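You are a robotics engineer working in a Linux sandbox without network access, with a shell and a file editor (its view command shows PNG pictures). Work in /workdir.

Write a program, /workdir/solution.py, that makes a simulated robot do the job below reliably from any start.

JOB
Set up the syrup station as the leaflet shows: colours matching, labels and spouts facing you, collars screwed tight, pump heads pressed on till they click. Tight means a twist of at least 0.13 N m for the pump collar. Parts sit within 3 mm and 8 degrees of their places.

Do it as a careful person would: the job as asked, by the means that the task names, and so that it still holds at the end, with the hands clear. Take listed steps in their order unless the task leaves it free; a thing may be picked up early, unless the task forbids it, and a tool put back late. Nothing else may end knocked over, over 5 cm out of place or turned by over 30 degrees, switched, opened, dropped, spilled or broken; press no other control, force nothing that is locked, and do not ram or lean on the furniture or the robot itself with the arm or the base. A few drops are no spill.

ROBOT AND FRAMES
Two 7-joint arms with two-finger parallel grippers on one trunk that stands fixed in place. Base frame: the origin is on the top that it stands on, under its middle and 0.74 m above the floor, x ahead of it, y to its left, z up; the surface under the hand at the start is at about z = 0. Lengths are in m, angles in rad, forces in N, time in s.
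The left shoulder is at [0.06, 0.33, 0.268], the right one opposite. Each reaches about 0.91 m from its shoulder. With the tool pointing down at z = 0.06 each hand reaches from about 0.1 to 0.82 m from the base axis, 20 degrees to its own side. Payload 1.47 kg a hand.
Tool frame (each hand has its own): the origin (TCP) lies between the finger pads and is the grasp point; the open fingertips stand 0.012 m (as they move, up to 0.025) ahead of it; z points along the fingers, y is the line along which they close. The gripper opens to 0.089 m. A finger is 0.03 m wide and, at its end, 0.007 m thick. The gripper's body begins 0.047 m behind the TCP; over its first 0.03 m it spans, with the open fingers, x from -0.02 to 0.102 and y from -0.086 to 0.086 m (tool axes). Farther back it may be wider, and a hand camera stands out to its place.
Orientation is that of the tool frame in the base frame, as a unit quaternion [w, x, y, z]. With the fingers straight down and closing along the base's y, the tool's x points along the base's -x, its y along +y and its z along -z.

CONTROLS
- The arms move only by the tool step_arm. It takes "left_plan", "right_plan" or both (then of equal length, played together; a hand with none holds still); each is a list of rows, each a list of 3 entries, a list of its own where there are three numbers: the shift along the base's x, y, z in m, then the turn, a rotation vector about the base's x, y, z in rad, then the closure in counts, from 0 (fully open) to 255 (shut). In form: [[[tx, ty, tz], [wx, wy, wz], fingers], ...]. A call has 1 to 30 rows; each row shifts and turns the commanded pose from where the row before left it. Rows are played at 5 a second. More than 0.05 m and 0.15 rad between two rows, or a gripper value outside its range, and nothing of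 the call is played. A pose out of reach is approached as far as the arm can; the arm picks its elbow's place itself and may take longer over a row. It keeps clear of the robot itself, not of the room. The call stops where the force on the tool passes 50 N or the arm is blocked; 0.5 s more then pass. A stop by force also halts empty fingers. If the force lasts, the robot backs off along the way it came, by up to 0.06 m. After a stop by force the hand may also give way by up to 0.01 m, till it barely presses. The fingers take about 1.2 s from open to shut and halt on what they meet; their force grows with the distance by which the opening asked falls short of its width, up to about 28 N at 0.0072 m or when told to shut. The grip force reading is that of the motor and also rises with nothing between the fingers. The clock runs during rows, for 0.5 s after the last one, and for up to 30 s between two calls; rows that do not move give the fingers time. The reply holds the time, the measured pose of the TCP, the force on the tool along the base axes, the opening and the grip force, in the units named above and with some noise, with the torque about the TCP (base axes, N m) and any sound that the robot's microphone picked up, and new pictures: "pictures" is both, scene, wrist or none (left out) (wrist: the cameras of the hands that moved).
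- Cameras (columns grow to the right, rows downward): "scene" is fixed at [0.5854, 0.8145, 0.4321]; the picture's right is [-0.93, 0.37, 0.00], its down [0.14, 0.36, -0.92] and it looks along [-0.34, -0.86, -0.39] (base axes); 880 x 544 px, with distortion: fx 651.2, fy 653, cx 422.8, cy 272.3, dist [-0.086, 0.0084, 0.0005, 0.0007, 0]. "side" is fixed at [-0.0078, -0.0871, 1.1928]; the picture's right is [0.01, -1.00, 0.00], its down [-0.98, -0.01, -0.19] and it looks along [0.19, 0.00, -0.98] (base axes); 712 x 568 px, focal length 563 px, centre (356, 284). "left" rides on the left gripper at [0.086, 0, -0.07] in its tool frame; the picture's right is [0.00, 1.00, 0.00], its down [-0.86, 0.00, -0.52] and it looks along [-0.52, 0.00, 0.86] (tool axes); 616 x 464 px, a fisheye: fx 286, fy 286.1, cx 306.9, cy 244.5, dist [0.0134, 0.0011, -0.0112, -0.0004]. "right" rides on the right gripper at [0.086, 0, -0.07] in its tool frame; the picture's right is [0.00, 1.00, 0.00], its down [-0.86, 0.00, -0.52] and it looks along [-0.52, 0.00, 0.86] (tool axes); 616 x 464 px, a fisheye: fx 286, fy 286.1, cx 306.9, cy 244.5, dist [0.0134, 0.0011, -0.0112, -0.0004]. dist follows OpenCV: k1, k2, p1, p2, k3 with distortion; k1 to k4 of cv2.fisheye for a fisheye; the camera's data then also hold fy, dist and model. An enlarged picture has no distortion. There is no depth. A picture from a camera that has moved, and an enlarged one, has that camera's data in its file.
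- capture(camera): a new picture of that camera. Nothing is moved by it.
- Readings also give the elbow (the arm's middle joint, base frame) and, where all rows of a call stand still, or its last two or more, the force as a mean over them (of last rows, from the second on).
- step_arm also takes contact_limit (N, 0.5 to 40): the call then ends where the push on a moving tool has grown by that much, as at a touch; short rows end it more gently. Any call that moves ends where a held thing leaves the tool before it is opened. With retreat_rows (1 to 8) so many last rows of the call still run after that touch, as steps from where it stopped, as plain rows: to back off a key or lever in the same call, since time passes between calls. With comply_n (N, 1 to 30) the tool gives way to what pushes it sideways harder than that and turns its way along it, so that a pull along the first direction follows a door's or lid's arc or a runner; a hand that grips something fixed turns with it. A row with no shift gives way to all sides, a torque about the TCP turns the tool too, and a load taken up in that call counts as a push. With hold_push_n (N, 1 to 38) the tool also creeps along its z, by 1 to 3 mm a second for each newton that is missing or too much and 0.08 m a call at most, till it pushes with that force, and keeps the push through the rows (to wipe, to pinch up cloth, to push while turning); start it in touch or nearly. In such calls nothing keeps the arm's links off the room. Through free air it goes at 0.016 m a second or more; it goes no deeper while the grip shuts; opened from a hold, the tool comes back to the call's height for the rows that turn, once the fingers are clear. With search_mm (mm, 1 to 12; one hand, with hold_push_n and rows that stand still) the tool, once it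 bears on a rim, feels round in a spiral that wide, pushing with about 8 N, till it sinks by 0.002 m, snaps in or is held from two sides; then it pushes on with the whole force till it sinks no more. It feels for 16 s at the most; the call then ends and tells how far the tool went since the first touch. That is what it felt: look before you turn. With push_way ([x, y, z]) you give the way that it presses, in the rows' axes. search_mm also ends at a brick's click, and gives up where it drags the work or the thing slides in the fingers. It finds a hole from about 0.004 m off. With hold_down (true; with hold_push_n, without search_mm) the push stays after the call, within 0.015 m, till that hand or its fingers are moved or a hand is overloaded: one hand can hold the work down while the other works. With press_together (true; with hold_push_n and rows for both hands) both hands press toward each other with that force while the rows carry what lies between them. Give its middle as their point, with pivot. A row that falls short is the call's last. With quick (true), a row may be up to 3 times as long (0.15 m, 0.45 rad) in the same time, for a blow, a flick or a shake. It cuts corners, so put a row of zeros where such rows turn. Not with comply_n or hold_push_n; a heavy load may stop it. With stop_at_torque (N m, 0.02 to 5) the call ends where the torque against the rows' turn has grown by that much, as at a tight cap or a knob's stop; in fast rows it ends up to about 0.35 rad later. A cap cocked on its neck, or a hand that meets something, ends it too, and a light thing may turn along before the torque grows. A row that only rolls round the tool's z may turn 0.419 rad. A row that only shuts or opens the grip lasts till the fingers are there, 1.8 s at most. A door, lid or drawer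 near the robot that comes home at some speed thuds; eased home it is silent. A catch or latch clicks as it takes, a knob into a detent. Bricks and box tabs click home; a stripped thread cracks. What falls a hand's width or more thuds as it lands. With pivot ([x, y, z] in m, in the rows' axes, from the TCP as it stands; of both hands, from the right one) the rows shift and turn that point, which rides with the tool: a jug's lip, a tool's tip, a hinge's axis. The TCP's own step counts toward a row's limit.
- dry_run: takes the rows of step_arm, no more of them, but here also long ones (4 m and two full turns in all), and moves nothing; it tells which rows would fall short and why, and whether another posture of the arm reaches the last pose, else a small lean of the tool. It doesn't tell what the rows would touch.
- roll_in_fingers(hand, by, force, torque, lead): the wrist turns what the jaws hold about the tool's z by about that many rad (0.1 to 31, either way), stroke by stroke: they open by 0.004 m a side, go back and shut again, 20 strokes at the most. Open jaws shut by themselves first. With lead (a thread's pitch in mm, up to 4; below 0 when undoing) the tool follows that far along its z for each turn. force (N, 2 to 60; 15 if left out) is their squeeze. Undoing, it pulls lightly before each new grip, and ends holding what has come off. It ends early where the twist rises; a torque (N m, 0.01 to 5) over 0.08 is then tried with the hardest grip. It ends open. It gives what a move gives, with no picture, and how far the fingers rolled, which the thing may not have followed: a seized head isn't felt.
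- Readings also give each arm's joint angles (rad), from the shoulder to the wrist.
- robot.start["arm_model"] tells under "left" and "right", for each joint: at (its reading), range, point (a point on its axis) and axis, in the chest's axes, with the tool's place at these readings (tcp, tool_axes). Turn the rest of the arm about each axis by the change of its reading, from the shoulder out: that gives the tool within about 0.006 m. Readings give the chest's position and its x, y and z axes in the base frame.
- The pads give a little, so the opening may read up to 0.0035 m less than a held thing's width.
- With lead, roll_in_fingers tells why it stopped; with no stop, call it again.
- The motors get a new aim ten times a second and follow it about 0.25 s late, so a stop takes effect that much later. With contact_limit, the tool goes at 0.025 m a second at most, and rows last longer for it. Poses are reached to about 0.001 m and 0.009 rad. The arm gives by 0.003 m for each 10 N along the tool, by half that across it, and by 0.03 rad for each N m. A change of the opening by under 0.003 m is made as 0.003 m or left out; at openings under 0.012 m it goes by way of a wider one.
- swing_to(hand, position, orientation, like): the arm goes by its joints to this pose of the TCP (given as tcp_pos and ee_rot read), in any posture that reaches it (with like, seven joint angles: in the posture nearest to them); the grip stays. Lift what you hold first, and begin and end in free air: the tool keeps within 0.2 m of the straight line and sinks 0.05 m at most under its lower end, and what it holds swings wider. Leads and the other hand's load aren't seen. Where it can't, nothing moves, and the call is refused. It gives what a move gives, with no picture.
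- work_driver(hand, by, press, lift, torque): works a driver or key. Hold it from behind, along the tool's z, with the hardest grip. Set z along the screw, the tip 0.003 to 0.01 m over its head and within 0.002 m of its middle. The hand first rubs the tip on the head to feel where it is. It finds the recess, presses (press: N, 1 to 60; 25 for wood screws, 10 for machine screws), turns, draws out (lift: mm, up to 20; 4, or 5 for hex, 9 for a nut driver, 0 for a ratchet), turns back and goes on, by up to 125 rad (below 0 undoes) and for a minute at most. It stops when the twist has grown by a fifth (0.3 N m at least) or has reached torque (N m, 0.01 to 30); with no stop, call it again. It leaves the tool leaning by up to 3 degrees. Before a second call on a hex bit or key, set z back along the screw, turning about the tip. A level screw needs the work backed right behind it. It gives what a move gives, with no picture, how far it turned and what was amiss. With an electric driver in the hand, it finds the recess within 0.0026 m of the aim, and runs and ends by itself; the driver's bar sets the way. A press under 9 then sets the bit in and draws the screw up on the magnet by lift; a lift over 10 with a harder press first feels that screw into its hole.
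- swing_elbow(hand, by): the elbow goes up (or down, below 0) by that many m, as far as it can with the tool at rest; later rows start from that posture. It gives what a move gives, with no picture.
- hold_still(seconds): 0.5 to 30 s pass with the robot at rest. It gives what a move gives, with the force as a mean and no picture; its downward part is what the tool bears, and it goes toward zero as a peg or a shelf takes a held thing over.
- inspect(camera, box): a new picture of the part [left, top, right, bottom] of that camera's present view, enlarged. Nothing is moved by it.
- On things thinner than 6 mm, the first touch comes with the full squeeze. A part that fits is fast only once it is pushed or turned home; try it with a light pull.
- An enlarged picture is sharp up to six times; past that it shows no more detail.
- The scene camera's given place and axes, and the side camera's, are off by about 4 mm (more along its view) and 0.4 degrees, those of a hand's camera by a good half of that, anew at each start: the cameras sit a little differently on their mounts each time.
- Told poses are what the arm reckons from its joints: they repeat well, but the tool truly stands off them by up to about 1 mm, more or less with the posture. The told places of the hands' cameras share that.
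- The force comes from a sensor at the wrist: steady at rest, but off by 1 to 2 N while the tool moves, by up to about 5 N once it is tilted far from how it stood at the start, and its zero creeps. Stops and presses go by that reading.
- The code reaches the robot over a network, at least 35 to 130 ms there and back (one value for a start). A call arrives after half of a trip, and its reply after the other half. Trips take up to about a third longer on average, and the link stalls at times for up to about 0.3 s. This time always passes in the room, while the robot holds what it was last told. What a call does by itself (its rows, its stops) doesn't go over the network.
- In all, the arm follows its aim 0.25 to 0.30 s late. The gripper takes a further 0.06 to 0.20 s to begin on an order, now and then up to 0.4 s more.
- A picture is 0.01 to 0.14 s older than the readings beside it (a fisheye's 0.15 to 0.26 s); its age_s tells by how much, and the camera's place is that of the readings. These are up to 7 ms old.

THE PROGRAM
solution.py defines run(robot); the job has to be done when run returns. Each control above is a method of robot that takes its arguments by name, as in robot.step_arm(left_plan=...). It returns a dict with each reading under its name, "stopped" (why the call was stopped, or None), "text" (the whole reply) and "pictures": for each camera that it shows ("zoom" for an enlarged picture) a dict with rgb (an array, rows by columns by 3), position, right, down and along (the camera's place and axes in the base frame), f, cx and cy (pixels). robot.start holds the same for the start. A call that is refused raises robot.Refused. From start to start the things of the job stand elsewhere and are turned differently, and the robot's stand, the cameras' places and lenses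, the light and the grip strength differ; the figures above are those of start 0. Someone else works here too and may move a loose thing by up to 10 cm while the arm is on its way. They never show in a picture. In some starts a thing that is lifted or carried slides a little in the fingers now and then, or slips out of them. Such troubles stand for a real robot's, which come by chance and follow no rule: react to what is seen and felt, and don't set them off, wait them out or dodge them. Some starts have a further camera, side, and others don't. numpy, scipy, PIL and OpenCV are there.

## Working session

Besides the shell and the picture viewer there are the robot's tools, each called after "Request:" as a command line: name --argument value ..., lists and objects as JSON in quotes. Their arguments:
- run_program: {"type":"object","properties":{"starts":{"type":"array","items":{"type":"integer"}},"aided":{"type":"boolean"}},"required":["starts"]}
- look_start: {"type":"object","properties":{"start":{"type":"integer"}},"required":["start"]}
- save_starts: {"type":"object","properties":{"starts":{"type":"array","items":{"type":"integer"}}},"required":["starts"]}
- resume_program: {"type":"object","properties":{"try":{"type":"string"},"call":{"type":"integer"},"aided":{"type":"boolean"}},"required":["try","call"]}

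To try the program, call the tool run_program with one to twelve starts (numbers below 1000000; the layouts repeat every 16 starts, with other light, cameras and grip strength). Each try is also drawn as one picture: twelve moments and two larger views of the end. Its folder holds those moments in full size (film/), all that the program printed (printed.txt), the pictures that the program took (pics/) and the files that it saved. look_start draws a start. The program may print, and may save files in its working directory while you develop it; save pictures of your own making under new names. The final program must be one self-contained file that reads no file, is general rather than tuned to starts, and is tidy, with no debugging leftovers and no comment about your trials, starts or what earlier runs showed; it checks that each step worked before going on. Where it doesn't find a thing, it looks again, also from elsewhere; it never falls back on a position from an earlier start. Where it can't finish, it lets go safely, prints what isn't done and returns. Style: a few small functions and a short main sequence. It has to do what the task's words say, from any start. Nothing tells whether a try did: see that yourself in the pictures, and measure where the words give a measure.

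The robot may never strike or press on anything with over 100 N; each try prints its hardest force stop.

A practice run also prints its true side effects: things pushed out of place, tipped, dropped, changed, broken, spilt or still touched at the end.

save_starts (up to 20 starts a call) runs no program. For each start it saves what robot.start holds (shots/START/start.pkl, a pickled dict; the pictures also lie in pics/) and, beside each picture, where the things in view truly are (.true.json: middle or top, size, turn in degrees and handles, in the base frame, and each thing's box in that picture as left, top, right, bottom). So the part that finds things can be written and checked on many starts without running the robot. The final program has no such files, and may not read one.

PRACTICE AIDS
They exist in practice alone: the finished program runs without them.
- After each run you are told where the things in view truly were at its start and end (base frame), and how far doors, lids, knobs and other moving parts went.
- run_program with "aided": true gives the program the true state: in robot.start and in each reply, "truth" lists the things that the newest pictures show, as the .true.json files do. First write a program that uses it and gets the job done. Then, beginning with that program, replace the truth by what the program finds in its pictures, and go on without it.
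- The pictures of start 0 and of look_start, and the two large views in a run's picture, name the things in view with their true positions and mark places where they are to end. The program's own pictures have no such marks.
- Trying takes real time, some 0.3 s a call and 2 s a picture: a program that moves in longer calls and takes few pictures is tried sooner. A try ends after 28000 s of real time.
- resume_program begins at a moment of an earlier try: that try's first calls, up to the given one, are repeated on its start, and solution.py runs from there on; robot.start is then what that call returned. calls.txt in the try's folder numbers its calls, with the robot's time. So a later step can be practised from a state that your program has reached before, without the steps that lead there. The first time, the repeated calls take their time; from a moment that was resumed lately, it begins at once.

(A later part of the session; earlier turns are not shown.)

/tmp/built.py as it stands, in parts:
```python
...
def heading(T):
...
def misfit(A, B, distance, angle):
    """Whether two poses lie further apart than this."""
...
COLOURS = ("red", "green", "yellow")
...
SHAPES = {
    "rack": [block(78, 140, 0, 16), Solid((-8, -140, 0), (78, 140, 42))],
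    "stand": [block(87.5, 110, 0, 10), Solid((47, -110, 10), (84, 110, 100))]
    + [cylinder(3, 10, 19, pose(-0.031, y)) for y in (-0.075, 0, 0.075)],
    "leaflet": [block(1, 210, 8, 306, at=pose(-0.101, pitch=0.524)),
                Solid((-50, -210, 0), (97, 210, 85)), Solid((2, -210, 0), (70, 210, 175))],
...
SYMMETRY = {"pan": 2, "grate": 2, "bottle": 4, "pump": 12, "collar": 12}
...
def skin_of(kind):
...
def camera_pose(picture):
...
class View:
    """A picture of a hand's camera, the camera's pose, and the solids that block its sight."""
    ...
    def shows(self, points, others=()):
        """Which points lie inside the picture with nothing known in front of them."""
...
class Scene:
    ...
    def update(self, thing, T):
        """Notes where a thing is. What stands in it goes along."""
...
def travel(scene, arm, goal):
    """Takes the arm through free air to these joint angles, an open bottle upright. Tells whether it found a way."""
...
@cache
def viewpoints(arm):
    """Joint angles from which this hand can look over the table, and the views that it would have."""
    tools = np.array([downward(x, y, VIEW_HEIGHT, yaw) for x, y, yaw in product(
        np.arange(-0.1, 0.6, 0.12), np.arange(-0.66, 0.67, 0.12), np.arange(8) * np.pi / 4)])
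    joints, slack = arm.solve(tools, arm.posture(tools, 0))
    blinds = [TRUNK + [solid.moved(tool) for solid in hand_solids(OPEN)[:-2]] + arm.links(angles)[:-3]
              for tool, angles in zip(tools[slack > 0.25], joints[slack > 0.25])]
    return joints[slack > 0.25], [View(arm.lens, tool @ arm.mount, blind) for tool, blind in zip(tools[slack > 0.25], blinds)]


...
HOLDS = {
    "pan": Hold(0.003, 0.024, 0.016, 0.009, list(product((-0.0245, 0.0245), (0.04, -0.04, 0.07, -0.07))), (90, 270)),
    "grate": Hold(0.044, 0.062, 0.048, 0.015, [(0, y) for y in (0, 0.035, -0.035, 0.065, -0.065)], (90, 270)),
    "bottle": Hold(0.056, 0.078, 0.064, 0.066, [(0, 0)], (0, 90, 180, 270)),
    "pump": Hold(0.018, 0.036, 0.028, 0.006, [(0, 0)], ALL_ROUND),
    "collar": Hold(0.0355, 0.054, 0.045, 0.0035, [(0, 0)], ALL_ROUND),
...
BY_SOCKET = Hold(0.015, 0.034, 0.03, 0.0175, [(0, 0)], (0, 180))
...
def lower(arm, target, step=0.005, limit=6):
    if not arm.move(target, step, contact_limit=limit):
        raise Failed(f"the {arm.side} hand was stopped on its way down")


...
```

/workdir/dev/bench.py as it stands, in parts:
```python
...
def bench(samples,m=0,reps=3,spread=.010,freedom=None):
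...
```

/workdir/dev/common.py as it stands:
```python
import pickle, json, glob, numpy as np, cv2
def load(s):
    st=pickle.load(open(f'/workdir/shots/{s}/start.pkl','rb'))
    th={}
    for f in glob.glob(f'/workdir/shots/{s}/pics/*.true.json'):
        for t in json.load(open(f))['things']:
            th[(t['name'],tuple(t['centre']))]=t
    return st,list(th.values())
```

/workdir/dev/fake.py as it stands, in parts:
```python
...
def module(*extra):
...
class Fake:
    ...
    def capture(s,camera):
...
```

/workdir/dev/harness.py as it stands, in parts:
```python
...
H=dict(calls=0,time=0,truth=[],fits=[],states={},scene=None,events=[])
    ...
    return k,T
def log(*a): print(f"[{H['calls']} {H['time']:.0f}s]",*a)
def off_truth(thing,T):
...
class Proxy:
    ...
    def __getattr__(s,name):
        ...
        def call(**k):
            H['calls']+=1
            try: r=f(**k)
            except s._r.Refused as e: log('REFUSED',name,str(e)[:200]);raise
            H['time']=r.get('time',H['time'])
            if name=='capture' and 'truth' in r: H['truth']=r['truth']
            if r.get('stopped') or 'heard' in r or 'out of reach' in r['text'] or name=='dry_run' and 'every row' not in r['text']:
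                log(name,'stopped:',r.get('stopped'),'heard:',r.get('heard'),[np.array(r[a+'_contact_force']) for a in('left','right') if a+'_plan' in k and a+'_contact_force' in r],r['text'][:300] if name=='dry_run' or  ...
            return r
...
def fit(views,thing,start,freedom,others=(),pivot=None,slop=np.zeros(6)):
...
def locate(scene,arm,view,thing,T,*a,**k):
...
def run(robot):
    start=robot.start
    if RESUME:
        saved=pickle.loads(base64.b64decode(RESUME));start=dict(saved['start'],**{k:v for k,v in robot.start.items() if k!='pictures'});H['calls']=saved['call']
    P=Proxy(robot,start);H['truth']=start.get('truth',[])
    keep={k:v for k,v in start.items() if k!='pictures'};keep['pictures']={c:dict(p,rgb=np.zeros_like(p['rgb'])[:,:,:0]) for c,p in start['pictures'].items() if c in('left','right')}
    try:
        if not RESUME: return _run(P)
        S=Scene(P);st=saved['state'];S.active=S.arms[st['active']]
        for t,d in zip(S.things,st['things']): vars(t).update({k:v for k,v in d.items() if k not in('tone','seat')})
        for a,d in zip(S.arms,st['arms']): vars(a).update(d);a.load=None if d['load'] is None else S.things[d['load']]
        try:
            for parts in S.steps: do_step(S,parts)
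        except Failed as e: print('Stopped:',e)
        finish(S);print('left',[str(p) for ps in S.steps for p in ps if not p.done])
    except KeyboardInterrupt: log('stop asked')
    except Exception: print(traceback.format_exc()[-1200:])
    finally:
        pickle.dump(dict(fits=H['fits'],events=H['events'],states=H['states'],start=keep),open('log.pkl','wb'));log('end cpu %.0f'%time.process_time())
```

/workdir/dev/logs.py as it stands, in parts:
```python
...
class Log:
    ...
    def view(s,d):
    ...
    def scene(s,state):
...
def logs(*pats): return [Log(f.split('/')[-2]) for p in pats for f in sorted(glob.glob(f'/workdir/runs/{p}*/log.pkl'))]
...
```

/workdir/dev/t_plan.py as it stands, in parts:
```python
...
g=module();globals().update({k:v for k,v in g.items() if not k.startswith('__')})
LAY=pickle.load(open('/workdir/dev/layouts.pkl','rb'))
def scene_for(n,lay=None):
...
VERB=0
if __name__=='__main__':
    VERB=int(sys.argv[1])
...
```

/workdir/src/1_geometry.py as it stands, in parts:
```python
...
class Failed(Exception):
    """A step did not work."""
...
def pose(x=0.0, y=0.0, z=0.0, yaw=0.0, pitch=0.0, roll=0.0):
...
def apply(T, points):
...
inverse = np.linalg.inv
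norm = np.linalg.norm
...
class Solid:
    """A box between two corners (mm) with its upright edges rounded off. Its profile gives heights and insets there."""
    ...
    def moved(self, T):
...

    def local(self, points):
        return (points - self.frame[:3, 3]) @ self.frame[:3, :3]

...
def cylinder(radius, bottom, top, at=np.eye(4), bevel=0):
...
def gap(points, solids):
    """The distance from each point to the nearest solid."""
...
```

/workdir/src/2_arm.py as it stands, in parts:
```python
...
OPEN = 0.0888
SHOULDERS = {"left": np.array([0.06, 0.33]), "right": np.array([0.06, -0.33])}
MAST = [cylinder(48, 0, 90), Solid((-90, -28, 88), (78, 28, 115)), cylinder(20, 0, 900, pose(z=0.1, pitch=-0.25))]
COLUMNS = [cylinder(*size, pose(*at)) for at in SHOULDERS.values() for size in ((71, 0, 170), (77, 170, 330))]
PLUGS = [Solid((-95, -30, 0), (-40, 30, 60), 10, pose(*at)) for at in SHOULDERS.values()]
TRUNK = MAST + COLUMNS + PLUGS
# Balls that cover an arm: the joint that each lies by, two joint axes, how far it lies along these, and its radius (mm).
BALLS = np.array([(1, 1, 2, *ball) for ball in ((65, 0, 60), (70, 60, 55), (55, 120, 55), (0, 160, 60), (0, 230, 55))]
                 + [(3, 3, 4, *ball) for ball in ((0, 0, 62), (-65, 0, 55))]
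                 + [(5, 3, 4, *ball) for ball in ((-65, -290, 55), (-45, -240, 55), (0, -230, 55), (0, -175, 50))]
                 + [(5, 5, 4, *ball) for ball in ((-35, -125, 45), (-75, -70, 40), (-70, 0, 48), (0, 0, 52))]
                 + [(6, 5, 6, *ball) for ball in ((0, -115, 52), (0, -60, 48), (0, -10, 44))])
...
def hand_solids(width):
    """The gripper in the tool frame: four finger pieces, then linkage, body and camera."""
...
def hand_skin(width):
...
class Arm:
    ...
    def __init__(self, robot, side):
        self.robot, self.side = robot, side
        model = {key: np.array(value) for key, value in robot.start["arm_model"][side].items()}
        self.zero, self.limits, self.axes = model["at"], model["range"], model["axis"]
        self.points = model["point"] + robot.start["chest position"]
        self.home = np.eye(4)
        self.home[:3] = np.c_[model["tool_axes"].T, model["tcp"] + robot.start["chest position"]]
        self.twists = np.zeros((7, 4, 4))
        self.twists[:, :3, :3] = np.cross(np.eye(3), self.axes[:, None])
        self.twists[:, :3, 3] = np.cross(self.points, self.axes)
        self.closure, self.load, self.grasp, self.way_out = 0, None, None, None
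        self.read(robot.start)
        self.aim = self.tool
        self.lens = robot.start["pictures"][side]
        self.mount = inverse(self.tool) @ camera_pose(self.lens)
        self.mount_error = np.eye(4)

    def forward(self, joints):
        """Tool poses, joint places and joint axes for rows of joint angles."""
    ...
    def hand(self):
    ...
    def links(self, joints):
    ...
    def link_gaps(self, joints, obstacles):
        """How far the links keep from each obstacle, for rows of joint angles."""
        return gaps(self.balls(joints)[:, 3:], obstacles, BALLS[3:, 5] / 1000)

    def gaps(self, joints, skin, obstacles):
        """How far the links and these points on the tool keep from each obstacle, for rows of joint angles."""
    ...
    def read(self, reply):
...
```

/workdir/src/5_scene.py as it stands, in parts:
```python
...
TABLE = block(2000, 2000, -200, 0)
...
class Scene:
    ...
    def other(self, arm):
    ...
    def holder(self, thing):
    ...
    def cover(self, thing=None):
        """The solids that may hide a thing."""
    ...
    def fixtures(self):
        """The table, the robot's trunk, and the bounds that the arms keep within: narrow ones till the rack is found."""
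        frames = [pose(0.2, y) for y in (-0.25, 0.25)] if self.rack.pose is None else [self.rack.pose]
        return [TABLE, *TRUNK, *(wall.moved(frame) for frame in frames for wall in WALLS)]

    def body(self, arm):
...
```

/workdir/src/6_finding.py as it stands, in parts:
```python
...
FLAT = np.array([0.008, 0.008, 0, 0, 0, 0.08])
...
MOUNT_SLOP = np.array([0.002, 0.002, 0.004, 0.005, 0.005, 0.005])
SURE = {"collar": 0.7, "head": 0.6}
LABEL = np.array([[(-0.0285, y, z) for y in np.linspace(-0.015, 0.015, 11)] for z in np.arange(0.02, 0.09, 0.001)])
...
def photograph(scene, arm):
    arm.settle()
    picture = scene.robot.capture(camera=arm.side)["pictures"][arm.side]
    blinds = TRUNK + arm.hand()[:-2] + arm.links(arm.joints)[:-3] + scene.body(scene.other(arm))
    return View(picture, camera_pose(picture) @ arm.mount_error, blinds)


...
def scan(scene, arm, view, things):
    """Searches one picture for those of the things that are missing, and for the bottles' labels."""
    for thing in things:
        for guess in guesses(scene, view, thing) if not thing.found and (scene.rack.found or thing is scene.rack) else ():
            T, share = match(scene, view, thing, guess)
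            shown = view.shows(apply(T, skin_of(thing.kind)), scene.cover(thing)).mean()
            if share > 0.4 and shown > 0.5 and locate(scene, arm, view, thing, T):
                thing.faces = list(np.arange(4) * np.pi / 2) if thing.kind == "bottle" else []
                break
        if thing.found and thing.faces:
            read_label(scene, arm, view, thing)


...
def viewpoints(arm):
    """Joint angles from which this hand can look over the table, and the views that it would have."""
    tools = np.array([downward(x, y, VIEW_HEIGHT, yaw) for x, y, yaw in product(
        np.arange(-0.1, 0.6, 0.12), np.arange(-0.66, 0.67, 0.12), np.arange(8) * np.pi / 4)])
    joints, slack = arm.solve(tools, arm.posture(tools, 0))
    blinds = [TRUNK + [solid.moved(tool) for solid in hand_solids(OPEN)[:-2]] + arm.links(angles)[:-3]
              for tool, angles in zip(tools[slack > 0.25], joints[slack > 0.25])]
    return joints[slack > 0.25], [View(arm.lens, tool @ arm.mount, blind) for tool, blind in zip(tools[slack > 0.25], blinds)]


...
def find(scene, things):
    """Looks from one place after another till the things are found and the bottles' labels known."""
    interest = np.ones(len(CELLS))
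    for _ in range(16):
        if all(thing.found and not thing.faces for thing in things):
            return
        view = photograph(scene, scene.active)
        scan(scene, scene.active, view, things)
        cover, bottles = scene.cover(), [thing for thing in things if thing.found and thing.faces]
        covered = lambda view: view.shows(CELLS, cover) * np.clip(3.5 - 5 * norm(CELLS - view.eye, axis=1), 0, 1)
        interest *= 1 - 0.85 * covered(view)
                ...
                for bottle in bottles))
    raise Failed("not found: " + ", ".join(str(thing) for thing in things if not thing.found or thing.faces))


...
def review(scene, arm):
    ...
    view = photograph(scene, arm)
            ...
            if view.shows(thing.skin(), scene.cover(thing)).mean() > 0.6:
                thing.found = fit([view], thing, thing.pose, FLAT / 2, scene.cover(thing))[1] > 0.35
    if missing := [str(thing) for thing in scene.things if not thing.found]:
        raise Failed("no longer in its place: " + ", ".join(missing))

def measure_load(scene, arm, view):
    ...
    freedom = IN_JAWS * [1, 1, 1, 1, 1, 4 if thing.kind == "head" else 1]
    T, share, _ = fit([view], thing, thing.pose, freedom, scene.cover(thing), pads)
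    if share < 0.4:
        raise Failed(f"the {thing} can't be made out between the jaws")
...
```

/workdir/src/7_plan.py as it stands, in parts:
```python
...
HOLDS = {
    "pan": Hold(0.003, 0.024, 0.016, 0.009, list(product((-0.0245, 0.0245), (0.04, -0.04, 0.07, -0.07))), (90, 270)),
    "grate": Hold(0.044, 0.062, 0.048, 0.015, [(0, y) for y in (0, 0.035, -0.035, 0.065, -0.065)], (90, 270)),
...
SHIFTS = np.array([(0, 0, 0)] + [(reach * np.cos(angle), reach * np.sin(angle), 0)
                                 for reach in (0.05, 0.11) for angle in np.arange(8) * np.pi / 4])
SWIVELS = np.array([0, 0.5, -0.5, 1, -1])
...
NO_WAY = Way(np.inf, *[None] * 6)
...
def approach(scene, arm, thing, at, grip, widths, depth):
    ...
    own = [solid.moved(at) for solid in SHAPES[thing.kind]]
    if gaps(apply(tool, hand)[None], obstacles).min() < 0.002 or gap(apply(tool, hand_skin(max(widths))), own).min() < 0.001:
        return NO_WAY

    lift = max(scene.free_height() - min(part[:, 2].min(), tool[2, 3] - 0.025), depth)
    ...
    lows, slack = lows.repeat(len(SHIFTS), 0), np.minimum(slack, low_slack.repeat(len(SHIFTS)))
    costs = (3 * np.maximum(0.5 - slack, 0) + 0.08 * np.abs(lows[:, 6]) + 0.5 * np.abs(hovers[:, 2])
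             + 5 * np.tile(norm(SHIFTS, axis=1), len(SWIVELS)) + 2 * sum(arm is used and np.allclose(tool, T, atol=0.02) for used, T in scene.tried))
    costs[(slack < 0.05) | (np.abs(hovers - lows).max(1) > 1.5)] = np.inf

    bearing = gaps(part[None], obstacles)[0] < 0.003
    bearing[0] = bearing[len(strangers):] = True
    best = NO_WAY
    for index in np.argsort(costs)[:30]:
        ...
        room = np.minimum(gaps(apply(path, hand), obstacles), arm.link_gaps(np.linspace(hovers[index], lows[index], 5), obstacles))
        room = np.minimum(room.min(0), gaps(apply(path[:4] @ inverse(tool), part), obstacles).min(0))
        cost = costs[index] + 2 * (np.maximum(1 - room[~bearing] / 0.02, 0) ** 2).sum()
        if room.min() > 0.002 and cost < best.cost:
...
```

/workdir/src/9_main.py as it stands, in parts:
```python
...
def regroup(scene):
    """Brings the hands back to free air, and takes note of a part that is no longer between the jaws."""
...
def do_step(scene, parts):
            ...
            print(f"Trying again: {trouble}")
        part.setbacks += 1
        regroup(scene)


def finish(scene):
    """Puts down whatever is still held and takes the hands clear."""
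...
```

```bash
cd /workdir && python - <<'E'
p='src/1_geometry.py';s=open(p).read()
s=s.replace('''    def local(self, points):''','''    def grown(self, margin):
        return Solid(self.low - margin, self.high + margin, self.radius, self.at)

    def local(self, points):''')
open(p,'w').write(s)

p='src/6_finding.py';s=open(p).read()
s=s.replace('SURE = {"collar": 0.7, "head": 0.6}','SURE = {"pan": 0.6, "grate": 0.62, "collar": 0.66, "head": 0.6}')
s=s.replace("    blinds = TRUNK + arm.hand()[:-2] + arm.links(arm.joints)[:-3] + scene.body(scene.other(arm))\n    return View(picture, camera_pose(picture) @ arm.mount_error, blinds)",
"    blinds = [solid.grown(1.5) for solid in arm.hand()[:-2]] + arm.links(arm.joints)[:-7] + scene.body(scene.other(arm))\n    return View(picture, camera_pose(picture) @ arm.mount_error, MAST + COLUMNS + blinds)")
s=s.replace('''    blinds = [TRUNK + [solid.moved(tool) for solid in hand_solids(OPEN)[:-2]] + arm.links(angles)[:-3]''','''    blinds = [MAST + COLUMNS + [solid.moved(tool) for solid in hand_solids(OPEN)[:-2]] + arm.links(angles)[:-7]''')
s=s.replace('''            shown = view.shows(apply(T, skin_of(thing.kind)), scene.cover(thing)).mean()
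            if share > 0.4 and shown > 0.5 and locate(scene, arm, view, thing, T):''','''            skin, cover = apply(T, skin_of(thing.kind)), scene.cover(thing)
            free = thing.kind == "pump" or gap(skin, MAST + cover).min() > -0.004
            if share > 0.4 and free and view.shows(skin, cover).mean() > 0.5 and locate(scene, arm, view, thing, T):''')
s=s.replace('''                thing.found = fit([view], thing, thing.pose, FLAT / 2, scene.cover(thing))[1] > 0.35
''','''                thing.found = (fit([view], thing, thing.pose, FLAT / 3, scene.cover(thing))[1] > 0.5
                               or locate(scene, arm, view, thing, thing.pose))
''')
s=s.replace('''    T, share, _ = fit([view], thing, thing.pose, freedom, scene.cover(thing), pads)
    if share < 0.4:''','''    (T, share, _), slid = (fit([view], thing, thing.pose, freedom * scale, scene.cover(thing), pads) for scale in (0.3, 1.3))
    if slid[1] > share + 0.1:
        T, share, _ = slid
    if share < 0.4:''')
s=s.replace('''    raise Failed("not found: " + ", ".join(str(thing) for thing in things if not thing.found or thing.faces))
''','''    missing = [str(thing) for thing in things if not thing.found or thing.faces]
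    for thing in things:  # one thing may have been taken for another
        thing.found &= thing.placed or thing.base is None or bool(scene.holder(thing))
    raise Failed("not found: " + ", ".join(missing))
''')
open(p,'w').write(s)

p='src/2_arm.py';s=open(p).read()
s=s.replace('''((71, 0, 170), (77, 170, 330))]
PLUGS = [Solid((-95, -30, 0), (-40, 30, 60), 10, pose(*at)) for at in SHOULDERS.values()]
TRUNK = MAST + COLUMNS + PLUGS''','''((64, 0, 9), (50, 0, 170), (62, 170, 330))]
PLUGS = [Solid((-95, -30, 0), (-40, 30, 60), 10, pose(*at)) for at in SHOULDERS.values()]
TRUNK = MAST + COLUMNS + PLUGS
BARRED = [cylinder(*size, pose(*at)) for at in SHOULDERS.values() for size in ((71, 0, 170), (77, 170, 330))]  # to the hands''')
open(p,'w').write(s)

p='src/5_scene.py';s=open(p).read()
s=s.replace("return [TABLE, *TRUNK, *(wall","return [TABLE, *BARRED, *MAST, *PLUGS, *(wall")
open(p,'w').write(s)

p='src/7_plan.py';s=open(p).read()
s=s.replace("(0.04, -0.04, 0.07, -0.07)","(0.025, -0.025, 0.05, -0.05, 0.08, -0.08)")
s=s.replace('''    if gaps(apply(tool, hand)[None], obstacles).min() < 0.002 or gap(apply(tool, hand_skin(max(widths))), own).min() < 0.001:
        return NO_WAY
''','''    if gaps(apply(tool, hand)[None], obstacles).min() < 0.002:
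        return NO_WAY
    if arm.load is not thing and gap(apply(tool, hand_skin(max(widths))), own).min() < 0.001:
        return NO_WAY
''')
s=s.replace('''    costs = (3 * np.maximum(0.5 - slack, 0) + 0.08 * np.abs(lows[:, 6]) + 0.5 * np.abs(hovers[:, 2])
             + 5 * np.tile(norm(SHIFTS, axis=1), len(SWIVELS)) + 2 * sum(arm is used and np.allclose(tool, T, atol=0.02) for used, T in scene.tried))
''','''    repeats = sum(np.exp(-norm((tool - T)[:3] * [0.5, 0.5, 0.5, 12]) ** 2) for used, T in scene.tried if used is arm)
    costs = (3 * np.maximum(0.5 - slack, 0) + 0.08 * np.abs(lows[:, 6]) + 0.5 * np.abs(hovers[:, 2])
             + 5 * np.tile(norm(SHIFTS, axis=1), len(SWIVELS)) + 1.5 * repeats)
''')
s=s.replace('''        room = np.minimum(room.min(0), gaps(apply(path[:4] @ inverse(tool), part), obstacles).min(0))
''','''        carried = gaps(apply(path[:4] @ inverse(tool), part), obstacles).min(0)
        carried[1:1 + len(BARRED)] += 0.02  # a part may come nearer to a column than a hand
        room = np.minimum(room.min(0), carried)
''')
s=s.replace("    bearing[0] = bearing[len(strangers):] = True\n","    bearing[0] = bearing[len(strangers):] = True\n")
open(p,'w').write(s)

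p='src/9_main.py';s=open(p).read()
s=s.replace('''        part.setbacks += 1
        regroup(scene)
''','''        part.setbacks += 1
        regroup(scene)
        if part.done:
            scene.tried.clear()
''')
open(p,'w').write(s)

p='dev/harness.py';s=open(p).read()
s=s.replace('''def log(*a): print(f"[{H['calls']} {H['time']:.0f}s]",*a)''','''_print=print;LOG=open('log.txt','w');SUMMARY=[]
def log(*a): _print(f"[{H['calls']} {H['time']:.0f}s]",*a,file=LOG,flush=True)
def print(*a): log('***',*a);SUMMARY.append(f"[{H['calls']}] "+' '.join(map(str,a)).replace('Trying again: ',''))''')
s=s.replace("except s._r.Refused as e: log('REFUSED',name,str(e)[:200]);raise","except s._r.Refused as e: H['calls']-=1;log('REFUSED',name,str(e)[:200],np.array(k.get('like',0))*10,np.array(k.get('position',0))*1e3);raise")
s=s.replace("log('end cpu %.0f'%time.process_time())","log('end cpu %.0f'%time.process_time());_print(' | '.join(SUMMARY)[-700:])")
open(p,'w').write(s)
E
echo "STOP=lambda S,p: p.kind=='pump'" > /tmp/stop.py; dev/build.sh dev/harness.py /tmp/stop.py
export OMP_NUM_THREADS=1 OPENBLAS_NUM_THREADS=1; cd dev; nohup python t_plan.py 0 0 7 8 11 2 13 1 5 3 4 6 9 10 12 14 15 > /tmp/p1.txt 2>&1 &
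```

```text
1380 solution.py
```

Request:
run_program --starts '[0,14,3,1]' --aided true

```text
start 0: the program ran to its end; ended at 16 s after 11 calls; force stops 0; side effects: none; picture: runs/017_start0/film.png
truly, at the start (base frame, m): drip pan middle [0.102, 0.213, 0.008], turned -178.0 degrees; drip grate middle [0.319, 0.293, 0.01], turned -101.0 degrees; small grenadine bottle middle [0.553, 0.224, 0.061], turned 163.0 degrees; syrup pump middle [0.323, -0.265, 0.076], turned -90.0 degrees; small mint bottle middle [0.423, 0.206, 0.061], turned 90.0 degrees; syrup pump middle [0.323, -0.34, 0.076], turned -90.0 degrees; small lemon bottle middle [0.456, 0.392, 0.061], turned -92.0 degrees; syrup pump middle [0.323, -0.415, 0.076], turned -90.0 degrees; pump collar middle [0.18, -0.16, 0.009], turned -141.0 degrees; pump head middle [0.205, -0.531, 0.014], turned -93.0 degrees; pump collar middle [0.126, 0.101, 0.009], turned 134.0 degrees; pump head middle [0.092, -0.161, 0.014], turned 129.0 degrees; pump collar middle [0.083, -0.065, 0.009], turned -30.0 degrees; pump head middle [0.406, -0.298, 0.014], turned -115.0 degrees; syrup rack middle [0.312, -0.05, 0.021], turned -90.0 degrees; leaflet middle [0.586, -0.1, 0.133], turned -91.0 degrees
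truly, at the end (base frame, m): drip pan middle [0.102, 0.213, 0.008], turned -178.0 degrees; drip grate middle [0.319, 0.293, 0.01], turned -101.0 degrees; small grenadine bottle middle [0.553, 0.224, 0.061], turned 163.0 degrees; syrup pump middle [0.323, -0.265, 0.076], turned -90.0 degrees; small mint bottle middle [0.423, 0.206, 0.061], turned 90.0 degrees; syrup pump middle [0.323, -0.34, 0.076], turned -90.0 degrees; small lemon bottle middle [0.456, 0.392, 0.061], turned -92.0 degrees; syrup pump middle [0.323, -0.415, 0.076], turned -90.0 degrees; pump collar middle [0.18, -0.16, 0.009], turned -141.0 degrees; pump head middle [0.205, -0.531, 0.014], turned -93.0 degrees; pump collar middle [0.126, 0.101, 0.009], turned 134.0 degrees; pump head middle [0.092, -0.161, 0.014], turned 129.0 degrees; pump collar middle [0.083, -0.065, 0.009], turned -30.0 degrees; pump head middle [0.406, -0.298, 0.014], turned -115.0 degrees
[5] Stopped: there is no way to a place to look from | [11] Not done: pan, grate, red bottle, green bottle, yellow bottle, pump, pump, pump, collar, collar, collar, red head, green head, yellow head

start 14: the program ran to its end; ended at 14 s after 8 calls; force stops 0; side effects: none; picture: runs/017_start14/film.png
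truly, at the start (base frame, m): drip pan middle [0.068, 0.554, 0.008], turned -113.0 degrees; drip grate middle [0.26, 0.564, 0.01], turned -88.0 degrees; small grenadine bottle middle [0.393, 0.516, 0.061], turned 130.0 degrees; syrup pump middle [0.323, 0.035, 0.076], turned -90.0 degrees; small mint bottle middle [0.455, 0.407, 0.061], turned 165.0 degrees; syrup pump middle [0.323, -0.04, 0.076], turned -90.0 degrees; small lemon bottle middle [0.527, 0.63, 0.061], turned 99.0 degrees; syrup pump middle [0.323, -0.115, 0.076], turned -90.0 degrees; pump collar middle [0.463, 0.233, 0.009], turned 97.0 degrees; pump head middle [0.198, -0.041, 0.024], turned 142.0 degrees; pump collar middle [0.108, 0.216, 0.009], turned 105.0 degrees; pump head middle [0.082, -0.072, 0.014], turned 36.0 degrees; pump collar middle [0.114, 0.108, 0.009], turned -128.0 degrees; pump head middle [0.442, 0.108, 0.014], turned 27.0 degrees; leaflet middle [0.611, 0.146, 0.133], turned -90.0 degrees; pump stand middle [0.258, -0.04, 0.05], turned -90.0 degrees
truly, at the end (base frame, m): drip pan middle [0.068, 0.554, 0.008], turned -113.0 degrees; drip grate middle [0.26, 0.564, 0.01], turned -88.0 degrees; small grenadine bottle middle [0.393, 0.516, 0.061], turned 130.0 degrees; syrup pump middle [0.323, 0.035, 0.076], turned -90.0 degrees; small mint bottle middle [0.455, 0.407, 0.061], turned 165.0 degrees; syrup pump middle [0.323, -0.04, 0.076], turned -90.0 degrees; small lemon bottle middle [0.527, 0.63, 0.061], turned 99.0 degrees; syrup pump middle [0.323, -0.115, 0.076], turned -90.0 degrees; pump collar middle [0.463, 0.233, 0.009], turned 97.0 degrees; pump head middle [0.198, -0.041, 0.024], turned 142.0 degrees; pump collar middle [0.108, 0.216, 0.009], turned 105.0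 degrees; pump head middle [0.082, -0.072, 0.014], turned 36.0 degrees; pump collar middle [0.114, 0.108, 0.009], turned -128.0 degrees; pump head middle [0.442, 0.108, 0.014], turned 27.0 degrees
[5] Stopped: there is no way to a place to look from | [8] Not done: pan, grate, red bottle, green bottle, yellow bottle, pump, pump, pump, collar, collar, collar, red head, green head, yellow head

start 3: the program ran to its end; ended at 21 s after 12 calls; force stops 0; side effects: none; picture: runs/017_start3/film.png
truly, at the start (base frame, m): drip pan middle [0.193, 0.282, 0.008], turned -91.0 degrees; drip grate middle [0.3, 0.341, 0.01], turned -100.0 degrees; small grenadine bottle middle [0.416, 0.273, 0.061], turned 19.0 degrees; syrup pump middle [0.356, -0.214, 0.076], turned -92.0 degrees; small mint bottle middle [0.039, 0.106, 0.061], turned -15.0 degrees; syrup pump middle [0.353, -0.289, 0.076], turned -92.0 degrees; small lemon bottle middle [0.548, 0.407, 0.061], turned 117.0 degrees; syrup pump middle [0.35, -0.364, 0.076], turned -92.0 degrees; pump collar middle [0.138, 0.016, 0.009], turned 52.0 degrees; pump head middle [0.362, -0.461, 0.014], turned -58.0 degrees; pump collar middle [0.432, -0.187, 0.009], turned 36.0 degrees; pump head middle [0.244, -0.262, 0.024], turned -78.0 degrees; pump collar middle [0.172, 0.095, 0.009], turned 30.0 degrees; pump head middle [0.464, 0.078, 0.014], turned 148.0 degrees; pump stand middle [0.288, -0.286, 0.05], turned -92.0 degrees; syrup rack middle [0.312, 0.0, 0.021], turned -90.0 degrees
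truly, at the end (base frame, m): drip pan middle [0.193, 0.282, 0.008], turned -91.0 degrees; drip grate middle [0.3, 0.341, 0.01], turned -100.0 degrees; small grenadine bottle middle [0.416, 0.273, 0.061], turned 19.0 degrees; syrup pump middle [0.356, -0.214, 0.076], turned -92.0 degrees; small mint bottle middle [0.039, 0.106, 0.061], turned -15.0 degrees; syrup pump middle [0.353, -0.289, 0.076], turned -92.0 degrees; small lemon bottle middle [0.548, 0.407, 0.061], turned 117.0 degrees; syrup pump middle [0.35, -0.364, 0.076], turned -92.0 degrees; pump collar middle [0.138, 0.016, 0.009], turned 52.0 degrees; pump head middle [0.362, -0.461, 0.014], turned -58.0 degrees; pump collar middle [0.432, -0.187, 0.009], turned 36.0 degrees; pump head middle [0.244, -0.262, 0.024], turned -78.0 degrees; pump collar middle [0.172, 0.095, 0.009], turned 30.0 degrees; pump head middle [0.464, 0.078, 0.014], turned 148.0 degrees
[5] Stopped: there is no way to a place to look from | [12] Not done: pan, grate, red bottle, green bottle, yellow bottle, pump, pump, pump, collar, collar, collar, red head, green head, yellow head

start 1: the program ran to its end; ended at 11 s after 8 calls; force stops 0; side effects: none; picture: runs/017_start1/film.png
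truly, at the start (base frame, m): drip pan middle [0.519, 0.464, 0.008], turned -135.0 degrees; drip grate middle [0.35, 0.494, 0.01], turned -160.0 degrees; small grenadine bottle middle [0.53, 0.357, 0.061], turned 24.0 degrees; syrup pump middle [0.295, -0.023, 0.076], turned -133.0 degrees; small mint bottle middle [0.662, 0.24, 0.061], turned 69.0 degrees; syrup pump middle [0.244, -0.078, 0.076], turned -133.0 degrees; small lemon bottle middle [0.718, 0.367, 0.061], turned -122.0 degrees; syrup pump middle [0.192, -0.133, 0.076], turned -133.0 degrees; pump collar middle [0.209, 0.241, 0.009], turned -12.0 degrees; pump head middle [0.064, -0.138, 0.014], turned -60.0 degrees; pump collar middle [0.556, 0.142, 0.009], turned -148.0 degrees; pump head middle [0.133, -0.022, 0.024], turned -31.0 degrees; pump collar middle [0.063, 0.176, 0.009], turned 99.0 degrees; pump head middle [-0.02, 0.203, 0.014], turned -96.0 degrees; leaflet middle [0.574, -0.058, 0.133], turned -132.0 degrees; syrup rack middle [0.397, 0.168, 0.021], turned -135.0 degrees
truly, at the end (base frame, m): drip pan middle [0.519, 0.464, 0.008], turned -135.0 degrees; drip grate middle [0.35, 0.494, 0.01], turned -160.0 degrees; small grenadine bottle middle [0.53, 0.357, 0.061], turned 24.0 degrees; syrup pump middle [0.295, -0.023, 0.076], turned -133.0 degrees; small mint bottle middle [0.662, 0.24, 0.061], turned 69.0 degrees; syrup pump middle [0.244, -0.078, 0.076], turned -133.0 degrees; small lemon bottle middle [0.718, 0.367, 0.061], turned -122.0 degrees; syrup pump middle [0.192, -0.133, 0.076], turned -133.0 degrees; pump collar middle [0.209, 0.241, 0.009], turned -12.0 degrees; pump head middle [0.064, -0.138, 0.014], turned -60.0 degrees; pump collar middle [0.556, 0.142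, 0.009], turned -148.0 degrees; pump head middle [0.133, -0.022, 0.024], turned -31.0 degrees; pump collar middle [0.063, 0.176, 0.009], turned 99.0 degrees; pump head middle [-0.02, 0.203, 0.014], turned -96.0 degrees
[5] Stopped: there is no way to a place to look from | [8] Not done: pan, grate, red bottle, green bottle, yellow bottle, pump, pump, pump, collar, collar, collar, red head, green head, yellow head
```

```bash
cd /workdir && pkill -f t_plan.py; sed -i 's/self.balls(joints)\[:, 3:\], obstacles, BALLS\[3:, 5\]/self.balls(joints)[:, 4:], obstacles, BALLS[4:, 5]/' src/2_arm.py && cat > dev/sim.py <<'E'
"""offline end-to-end run: kinematic fake + vision stubbed by truth. usage: sim.py verbose layouts..."""
from fake import *
import time,builtins
np.set_printoptions(precision=2,suppress=True,linewidth=200)
g=module();G=type('G',(),{})();vars(G).update(g);globals().update({k:v for k,v in g.items() if not k.startswith('__')})
LAY=pickle.load(open('/workdir/dev/layouts.pkl','rb'))
class World(Fake):
    def __init__(s,n,lay=None):
        super().__init__(g,n);s.items=[[k,c,T.copy()] for k,c,T in lay or LAY[n]];s.held={};s.clock=0
        cs=iter(COLOURS)
        for it in s.items:
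            if it[0]=='head': it[1]=next(cs)
    def tool(s,n): return s.arms[n].forward(s.q[n][None])[0][0]
    def reply(s,**k):
        for n,(it,grasp) in s.held.items(): it[2]=s.tool(n)@grasp
        return super().reply(**k)
    def swing_to(s,hand,position,orientation,like):
        s.clock+=2+np.abs(np.array(like)-s.q[hand]).max();return super().swing_to(hand,position,orientation,like)
    def step_arm(s,**k):
        super().step_arm(**k);extra={}
        for n in s.arms:
            if n+'_plan' not in k: continue
            rows=k[n+'_plan'];s.clock+=.8+sum(max(.2,norm(r[0])/.025*('contact_limit' in k)) for r in rows);T=s.tool(n)
            if n in s.held:
                it=s.held[n][0];w=s.width
                if s.w[n]>w: del s.held[n]
                else: s.w[n]=w
            elif not np.any(rows[0][0]) and not np.any(rows[0][1]):
                tip=apply(T,np.array([[0,0,.018]]));d,it=min(((gap(apply(inverse(it[2]),tip),SHAPES[it[0]])[0],it) for it in s.items if it[0] in HOLDS),key=lambda x:x[0])
                w=BY_SOCKET.width if it[0]=='head' and apply(inverse(it[2]),tip)[0,2]<.012 else HOLDS[it[0]].width
                if d<.004 and s.w[n]<w: s.held[n]=it,inverse(T)@it[2];s.w[n]=s.width=w
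            elif s.w[n]<.002 and rows[0][0][2]<0:
                for it in s.items:
                    if it[0]=='head' and norm(it[2][:2,3]-T[:2,3])<.01 and T[2,3]-.052<it[2][2,3]:
                        it[2][2,3]=max(T[2,3]-.052,.1595);extra=dict(heard='snap') if it[2][2,3]<.1596 else {}
        return s.reply(**extra)
    def roll_in_fingers(s,hand,**k):
        T=s.tool(hand);s.clock+=60;it=min((it for it in s.items if it[0]=='collar'),key=lambda it:norm(it[2][:3,3]-T[:3,3]));d=it[2][2,3]-.121;it[2][2,3]-=d
        s.step_arm(**{hand+'_plan':[[[0,0,-d],[0,0,0],100]]});return s.reply(stopped='the twist at the wrist rose to the torque asked for')
    def inspect(s,camera,box): return dict(pictures={'zoom':s.capture(camera)['pictures'][camera]})
W=None
def candidates(thing): return [it[2] for it in W.items if it[0]==thing.kind and it[1]==thing.colour]
def fit(views,thing,start,freedom,others=(),pivot=None,slop=None):
    n=SYMMETRY.get(thing.kind,1)*(30 if SYMMETRY.get(thing.kind)==12 else 1)
    for T in candidates(thing):
        if norm(T[:3,3]-start[:3,3])<max(3*freedom[0],.005) and T[2,2]*start[2,2]>=0 and views[-1].shows(apply(T,skin_of(thing.kind)),others).mean()>.1:
            T=min((T@pose(yaw=y) for y in np.arange(n)*2*np.pi/n),key=lambda U:norm(U-start))
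            if not misfit(T,start,1,.5): return T,.9,np.eye(4)
    return start,0.,np.eye(4)
def spots(view,thing,others): return [(1,pose(*T[:2,3],0,heading(T)+(np.pi/2 if thing.kind=='bottle' else 0))) for T in candidates(thing) if norm(T[:3,3]-view.eye)<.66 and view.shows(apply(T,skin_of(thing.kind)),others).mean()>.6]
def label_contrast(view,face): return float(any(it[0]=='bottle' and not misfit(it[2],face,.02,.3) for it in W.items))
g.update(fit=fit,spots=spots,label_contrast=label_contrast)
def desc(w):
    if w.cost==np.inf: return 'NONE'
    T=w.at@w.grip;return f"{w.arm.side[0]} c{w.cost:.1f} p{np.degrees(np.arccos(min(1,-T[2,2]))):.0f} sw{w.joints[2]:.1f} sh{norm(w.hover[:2,3]-T[:2,3])*100:.0f} {T[:2,3]}"
OUT=[]
def go_over(S,t,w,*a):
    if VERB or w.cost>4.5: OUT.append(f'{t}: {desc(w)}')
    return G.go_over(S,t,w,*a)
g['go_over']=go_over;g['print']=lambda *a:OUT.append(' '.join(map(str,a)).replace('Trying again','!'))
def play(n,lay=None):
    global W;W=World(n,lay);t0=time.time();OUT.clear();g['viewpoints'].cache_clear()
    try: g['run'](W)
    finally: print(n,'cpu %.0f'%(time.time()-t0),'calls',W.calls,'sim %.0f'%W.clock,*OUT,sep='\n   ' if VERB else ' | ',flush=True)
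VERB=0
if __name__=='__main__':
    VERB=int(sys.argv[1])
    for n in sys.argv[2:]: play(int(n))
E
export OMP_NUM_THREADS=1 OPENBLAS_NUM_THREADS=1; cd dev; (python sim.py 0 0 3 2>&1 | tail -8 | cut -c1-900) & python sim.py 0 14 1 2>&1 | tail -8 | cut -c1-900; wait
```

```text
0 | cpu 68 | calls | 1473 | sim 3168 | !: a collar is not tight yet | !: a collar is not tight yet | !: a collar is not tight yet | !: a collar is not tight yet | !: a collar is not tight yet | !: a collar is not tight yet | !: a collar is not tight yet | !: a collar is not tight yet | !: a collar is not tight yet | !: a collar is not tight yet | !: a collar is not tight yet | !: a collar is not tight yet | !: a collar is not tight yet | !: a collar is not tight yet | !: a collar is not tight yet | !: a collar is not tight yet | !: a collar is not tight yet | !: a collar is not tight yet | !: a collar is not tight yet | !: a collar is not tight yet | !: a collar is not tight yet | !: a collar is not tight yet | !: a collar is not tight yet | !: a collar is not tight yet | !: a collar is not tight yet | collar: l c4.8 p0 sw0.0 sh0 [ 0.35 -0.05] | !: a collar is not tight yet | !: a collar
3 | cpu 72 | calls | 1497 | sim 3232 | !: there is no way to the pan | !: a collar is not tight yet | !: a collar is not tight yet | !: a collar is not tight yet | !: a collar is not tight yet | !: a collar is not tight yet | !: a collar is not tight yet | !: a collar is not tight yet | !: a collar is not tight yet | !: a collar is not tight yet | !: a collar is not tight yet | !: a collar is not tight yet | !: a collar is not tight yet | !: a collar is not tight yet | !: a collar is not tight yet | !: a collar is not tight yet | !: a collar is not tight yet | !: a collar is not tight yet | !: a collar is not tight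 yet | !: a collar is not tight yet | !: a collar is not tight yet | !: a collar is not tight yet | !: a collar is not tight yet | !: a collar is not tight yet | !: a collar is not tight yet | !: a collar is not tight yet | collar: r c4.5 p0 sw0.0 sh0 [ 0.35 -0.  ] | !: a colla
14 | cpu 195 | calls | 1388 | sim 2790 | !: the jaws missed the pan | !: the jaws missed the pan | !: a collar is not tight yet | !: a collar is not tight yet | !: a collar is not tight yet | !: a collar is not tight yet | !: a collar is not tight yet | !: a collar is not tight yet | !: a collar is not tight yet | !: a collar is not tight yet | !: a collar is not tight yet | !: a collar is not tight yet | !: a collar is not tight yet | !: a collar is not tight yet | !: a collar is not tight yet | !: a collar is not tight yet | !: a collar is not tight yet | collar: l c4.6 p0 sw0.0 sh0 [0.35 0.34] | !: a collar is not tight yet | !: a collar is not tight yet | !: a collar is not tight yet | collar: l c5.7 p0 sw0.0 sh0 [0.35 0.34] | !: a collar is not tight yet | !: a collar is not tight yet | !: a collar is not tight yet | collar: l c6.0 p0 sw0.0 sh0 [0.35 0.34] | !: a collar is not tight
1 | cpu 54 | calls | 1333 | sim 2779 | !: a collar is not tight yet | !: a collar is not tight yet | !: a collar is not tight yet | !: a collar is not tight yet | !: a collar is not tight yet | !: a collar is not tight yet | !: a collar is not tight yet | !: a collar is not tight yet | !: a collar is not tight yet | !: a collar is not tight yet | !: a collar is not tight yet | !: a collar is not tight yet | !: a collar is not tight yet | !: a collar is not tight yet | !: a collar is not tight yet | !: a collar is not tight yet | !: a collar is not tight yet | !: a collar is not tight yet | !: a collar is not tight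 yet | !: a collar is not tight yet | !: a collar is not tight yet | !: a collar is not tight yet | !: a collar is not tight yet | !: a collar is not tight yet | !: a collar is not tight yet | collar: l c4.7 p0 sw0.0 sh0 [0.42 0.14] | !: a collar is not tight yet | !: a collar i
```

```bash
cd /workdir && python - <<'E'
p='dev/sim.py';s=open(p).read()
s=s.replace("if s.w[n]>w: del s.held[n]","if s.w[n]>w:\n                    del s.held[n];hs=np.array(dict(grate=[0,.014],pump=[.1,.132],collar=[0,.127],head=[0,.163]).get(it[0],[0,.01]))\n                    if not s.held: it[2][2,3]=hs[np.abs(hs-it[2][2,3]).argmin()]")
s=s.replace("if d<.004 and","if d<.008 and")
s=s.replace("print(n,'cpu %.0f'%(time.time()-t0),'calls',W.calls,'sim %.0f'%W.clock,*OUT,","print(f'{n} cpu {time.time()-t0:.0f} calls {W.calls} sim {W.clock:.0f}',*OUT[:None if VERB else 8],")
s=s.replace("g['go_over']=go_over;","""def travel(S,a,q):
    ok=G.travel(S,a,q)
    if not ok and VERB: OUT.append(f'no travel {a.side} {a.joints} -> {q}')
    return ok
g['travel']=travel;g['go_over']=go_over;""")
open(p,'w').write(s)
E
export OMP_NUM_THREADS=1 OPENBLAS_NUM_THREADS=1; cd dev; (python sim.py 1 3 2>&1 | head -12 | cut -c1-200 >/tmp/s3; python sim.py 0 0 7 2>&1 | tail -8 | cut -c1-700 >> /tmp/s3) & python sim.py 0 14 8 11 2>&1 | tail -8 | cut -c1-700; wait; cat /tmp/s3
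```

```text
14 cpu 158 calls 953 sim 956 | !: the pump can't be made out under the green head | !: the pump can't be made out under the green head | !: the pump can't be made out under the green head | green head: l c5.5 p20 sw0.0 sh0 [0.34 0.25] | !: the pump can't be made out under the green head | green head: l c7.0 p20 sw0.0 sh0 [0.34 0.25] | !: the pump can't be made out under the green head | green head: l c8.5 p20 sw0.0 sh0 [0.34 0.25]
8 cpu 130 calls 983 sim 1061 | collar: l c5.1 p40 sw0.0 sh5 [0.08 0.23] | !: there is no way to the green head | !: the pump can't be made out under the yellow head | !: the pump can't be made out under the yellow head | !: the pump can't be made out under the yellow head | yellow head: r c4.7 p0 sw0.0 sh0 [0.24 0.16] | !: the pump can't be made out under the yellow head | yellow head: r c6.2 p0 sw0.0 sh0 [0.24 0.16]
11 cpu 152 calls 1009 sim 1146 | green head: r c5.2 p40 sw0.0 sh5 [ 0.09 -0.45] | yellow head: l c6.1 p20 sw1.0 sh5 [ 0.33 -0.34] | The syrup station is set up.
3 cpu 51 calls 1037 sim 1229
   pan: r c0.6 p0 sw0.0 sh0 [0.22 0.31]
   no travel right [-0.27 -0.49  0.    2.12 -0.    1.51  1.3 ] -> [ 1.33  0.7   0.    1.13 -0.    1.31 -0.23]
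   !: there is no way to the pan
   pan: r c1.3 p0 sw-1.0 sh0 [0.22 0.23]
   pan: r c0.0 p0 sw0.0 sh0 [0.24 0.05]
   grate: r c0.7 p0 sw0.0 sh5 [0.29 0.31]
   grate: r c0.0 p0 sw0.0 sh0 [ 0.27 -0.03]
   red bottle: l c0.3 p0 sw0.0 sh0 [0.42 0.27]
   red bottle: l c0.1 p0 sw0.0 sh0 [0.35 0.09]
   green bottle: r c0.7 p0 sw0.0 sh0 [0.04 0.11]
   green bottle: r c0.5 p0 sw0.0 sh0 [0.35 0.  ]
0 cpu 40 calls 1007 sim 1141 | The syrup station is set up.
7 cpu 28 calls 317 sim 347 | yellow bottle: r c5.5 p40 sw1.0 sh0 [0.08 0.2 ] | !: there is no way to the yellow bottle | !: there is no way to the yellow bottle | yellow bottle: r c5.7 p40 sw-0.5 sh0 [ 0.35 -0.13] | !: there is no way to the yellow bottle | yellow bottle: r c7.2 p40 sw-0.5 sh0 [ 0.35 -0.13] | !: there is no way to the yellow bottle | yellow bottle: r c8.7 p40 sw-0.5 sh0 [ 0.35 -0.13]
```

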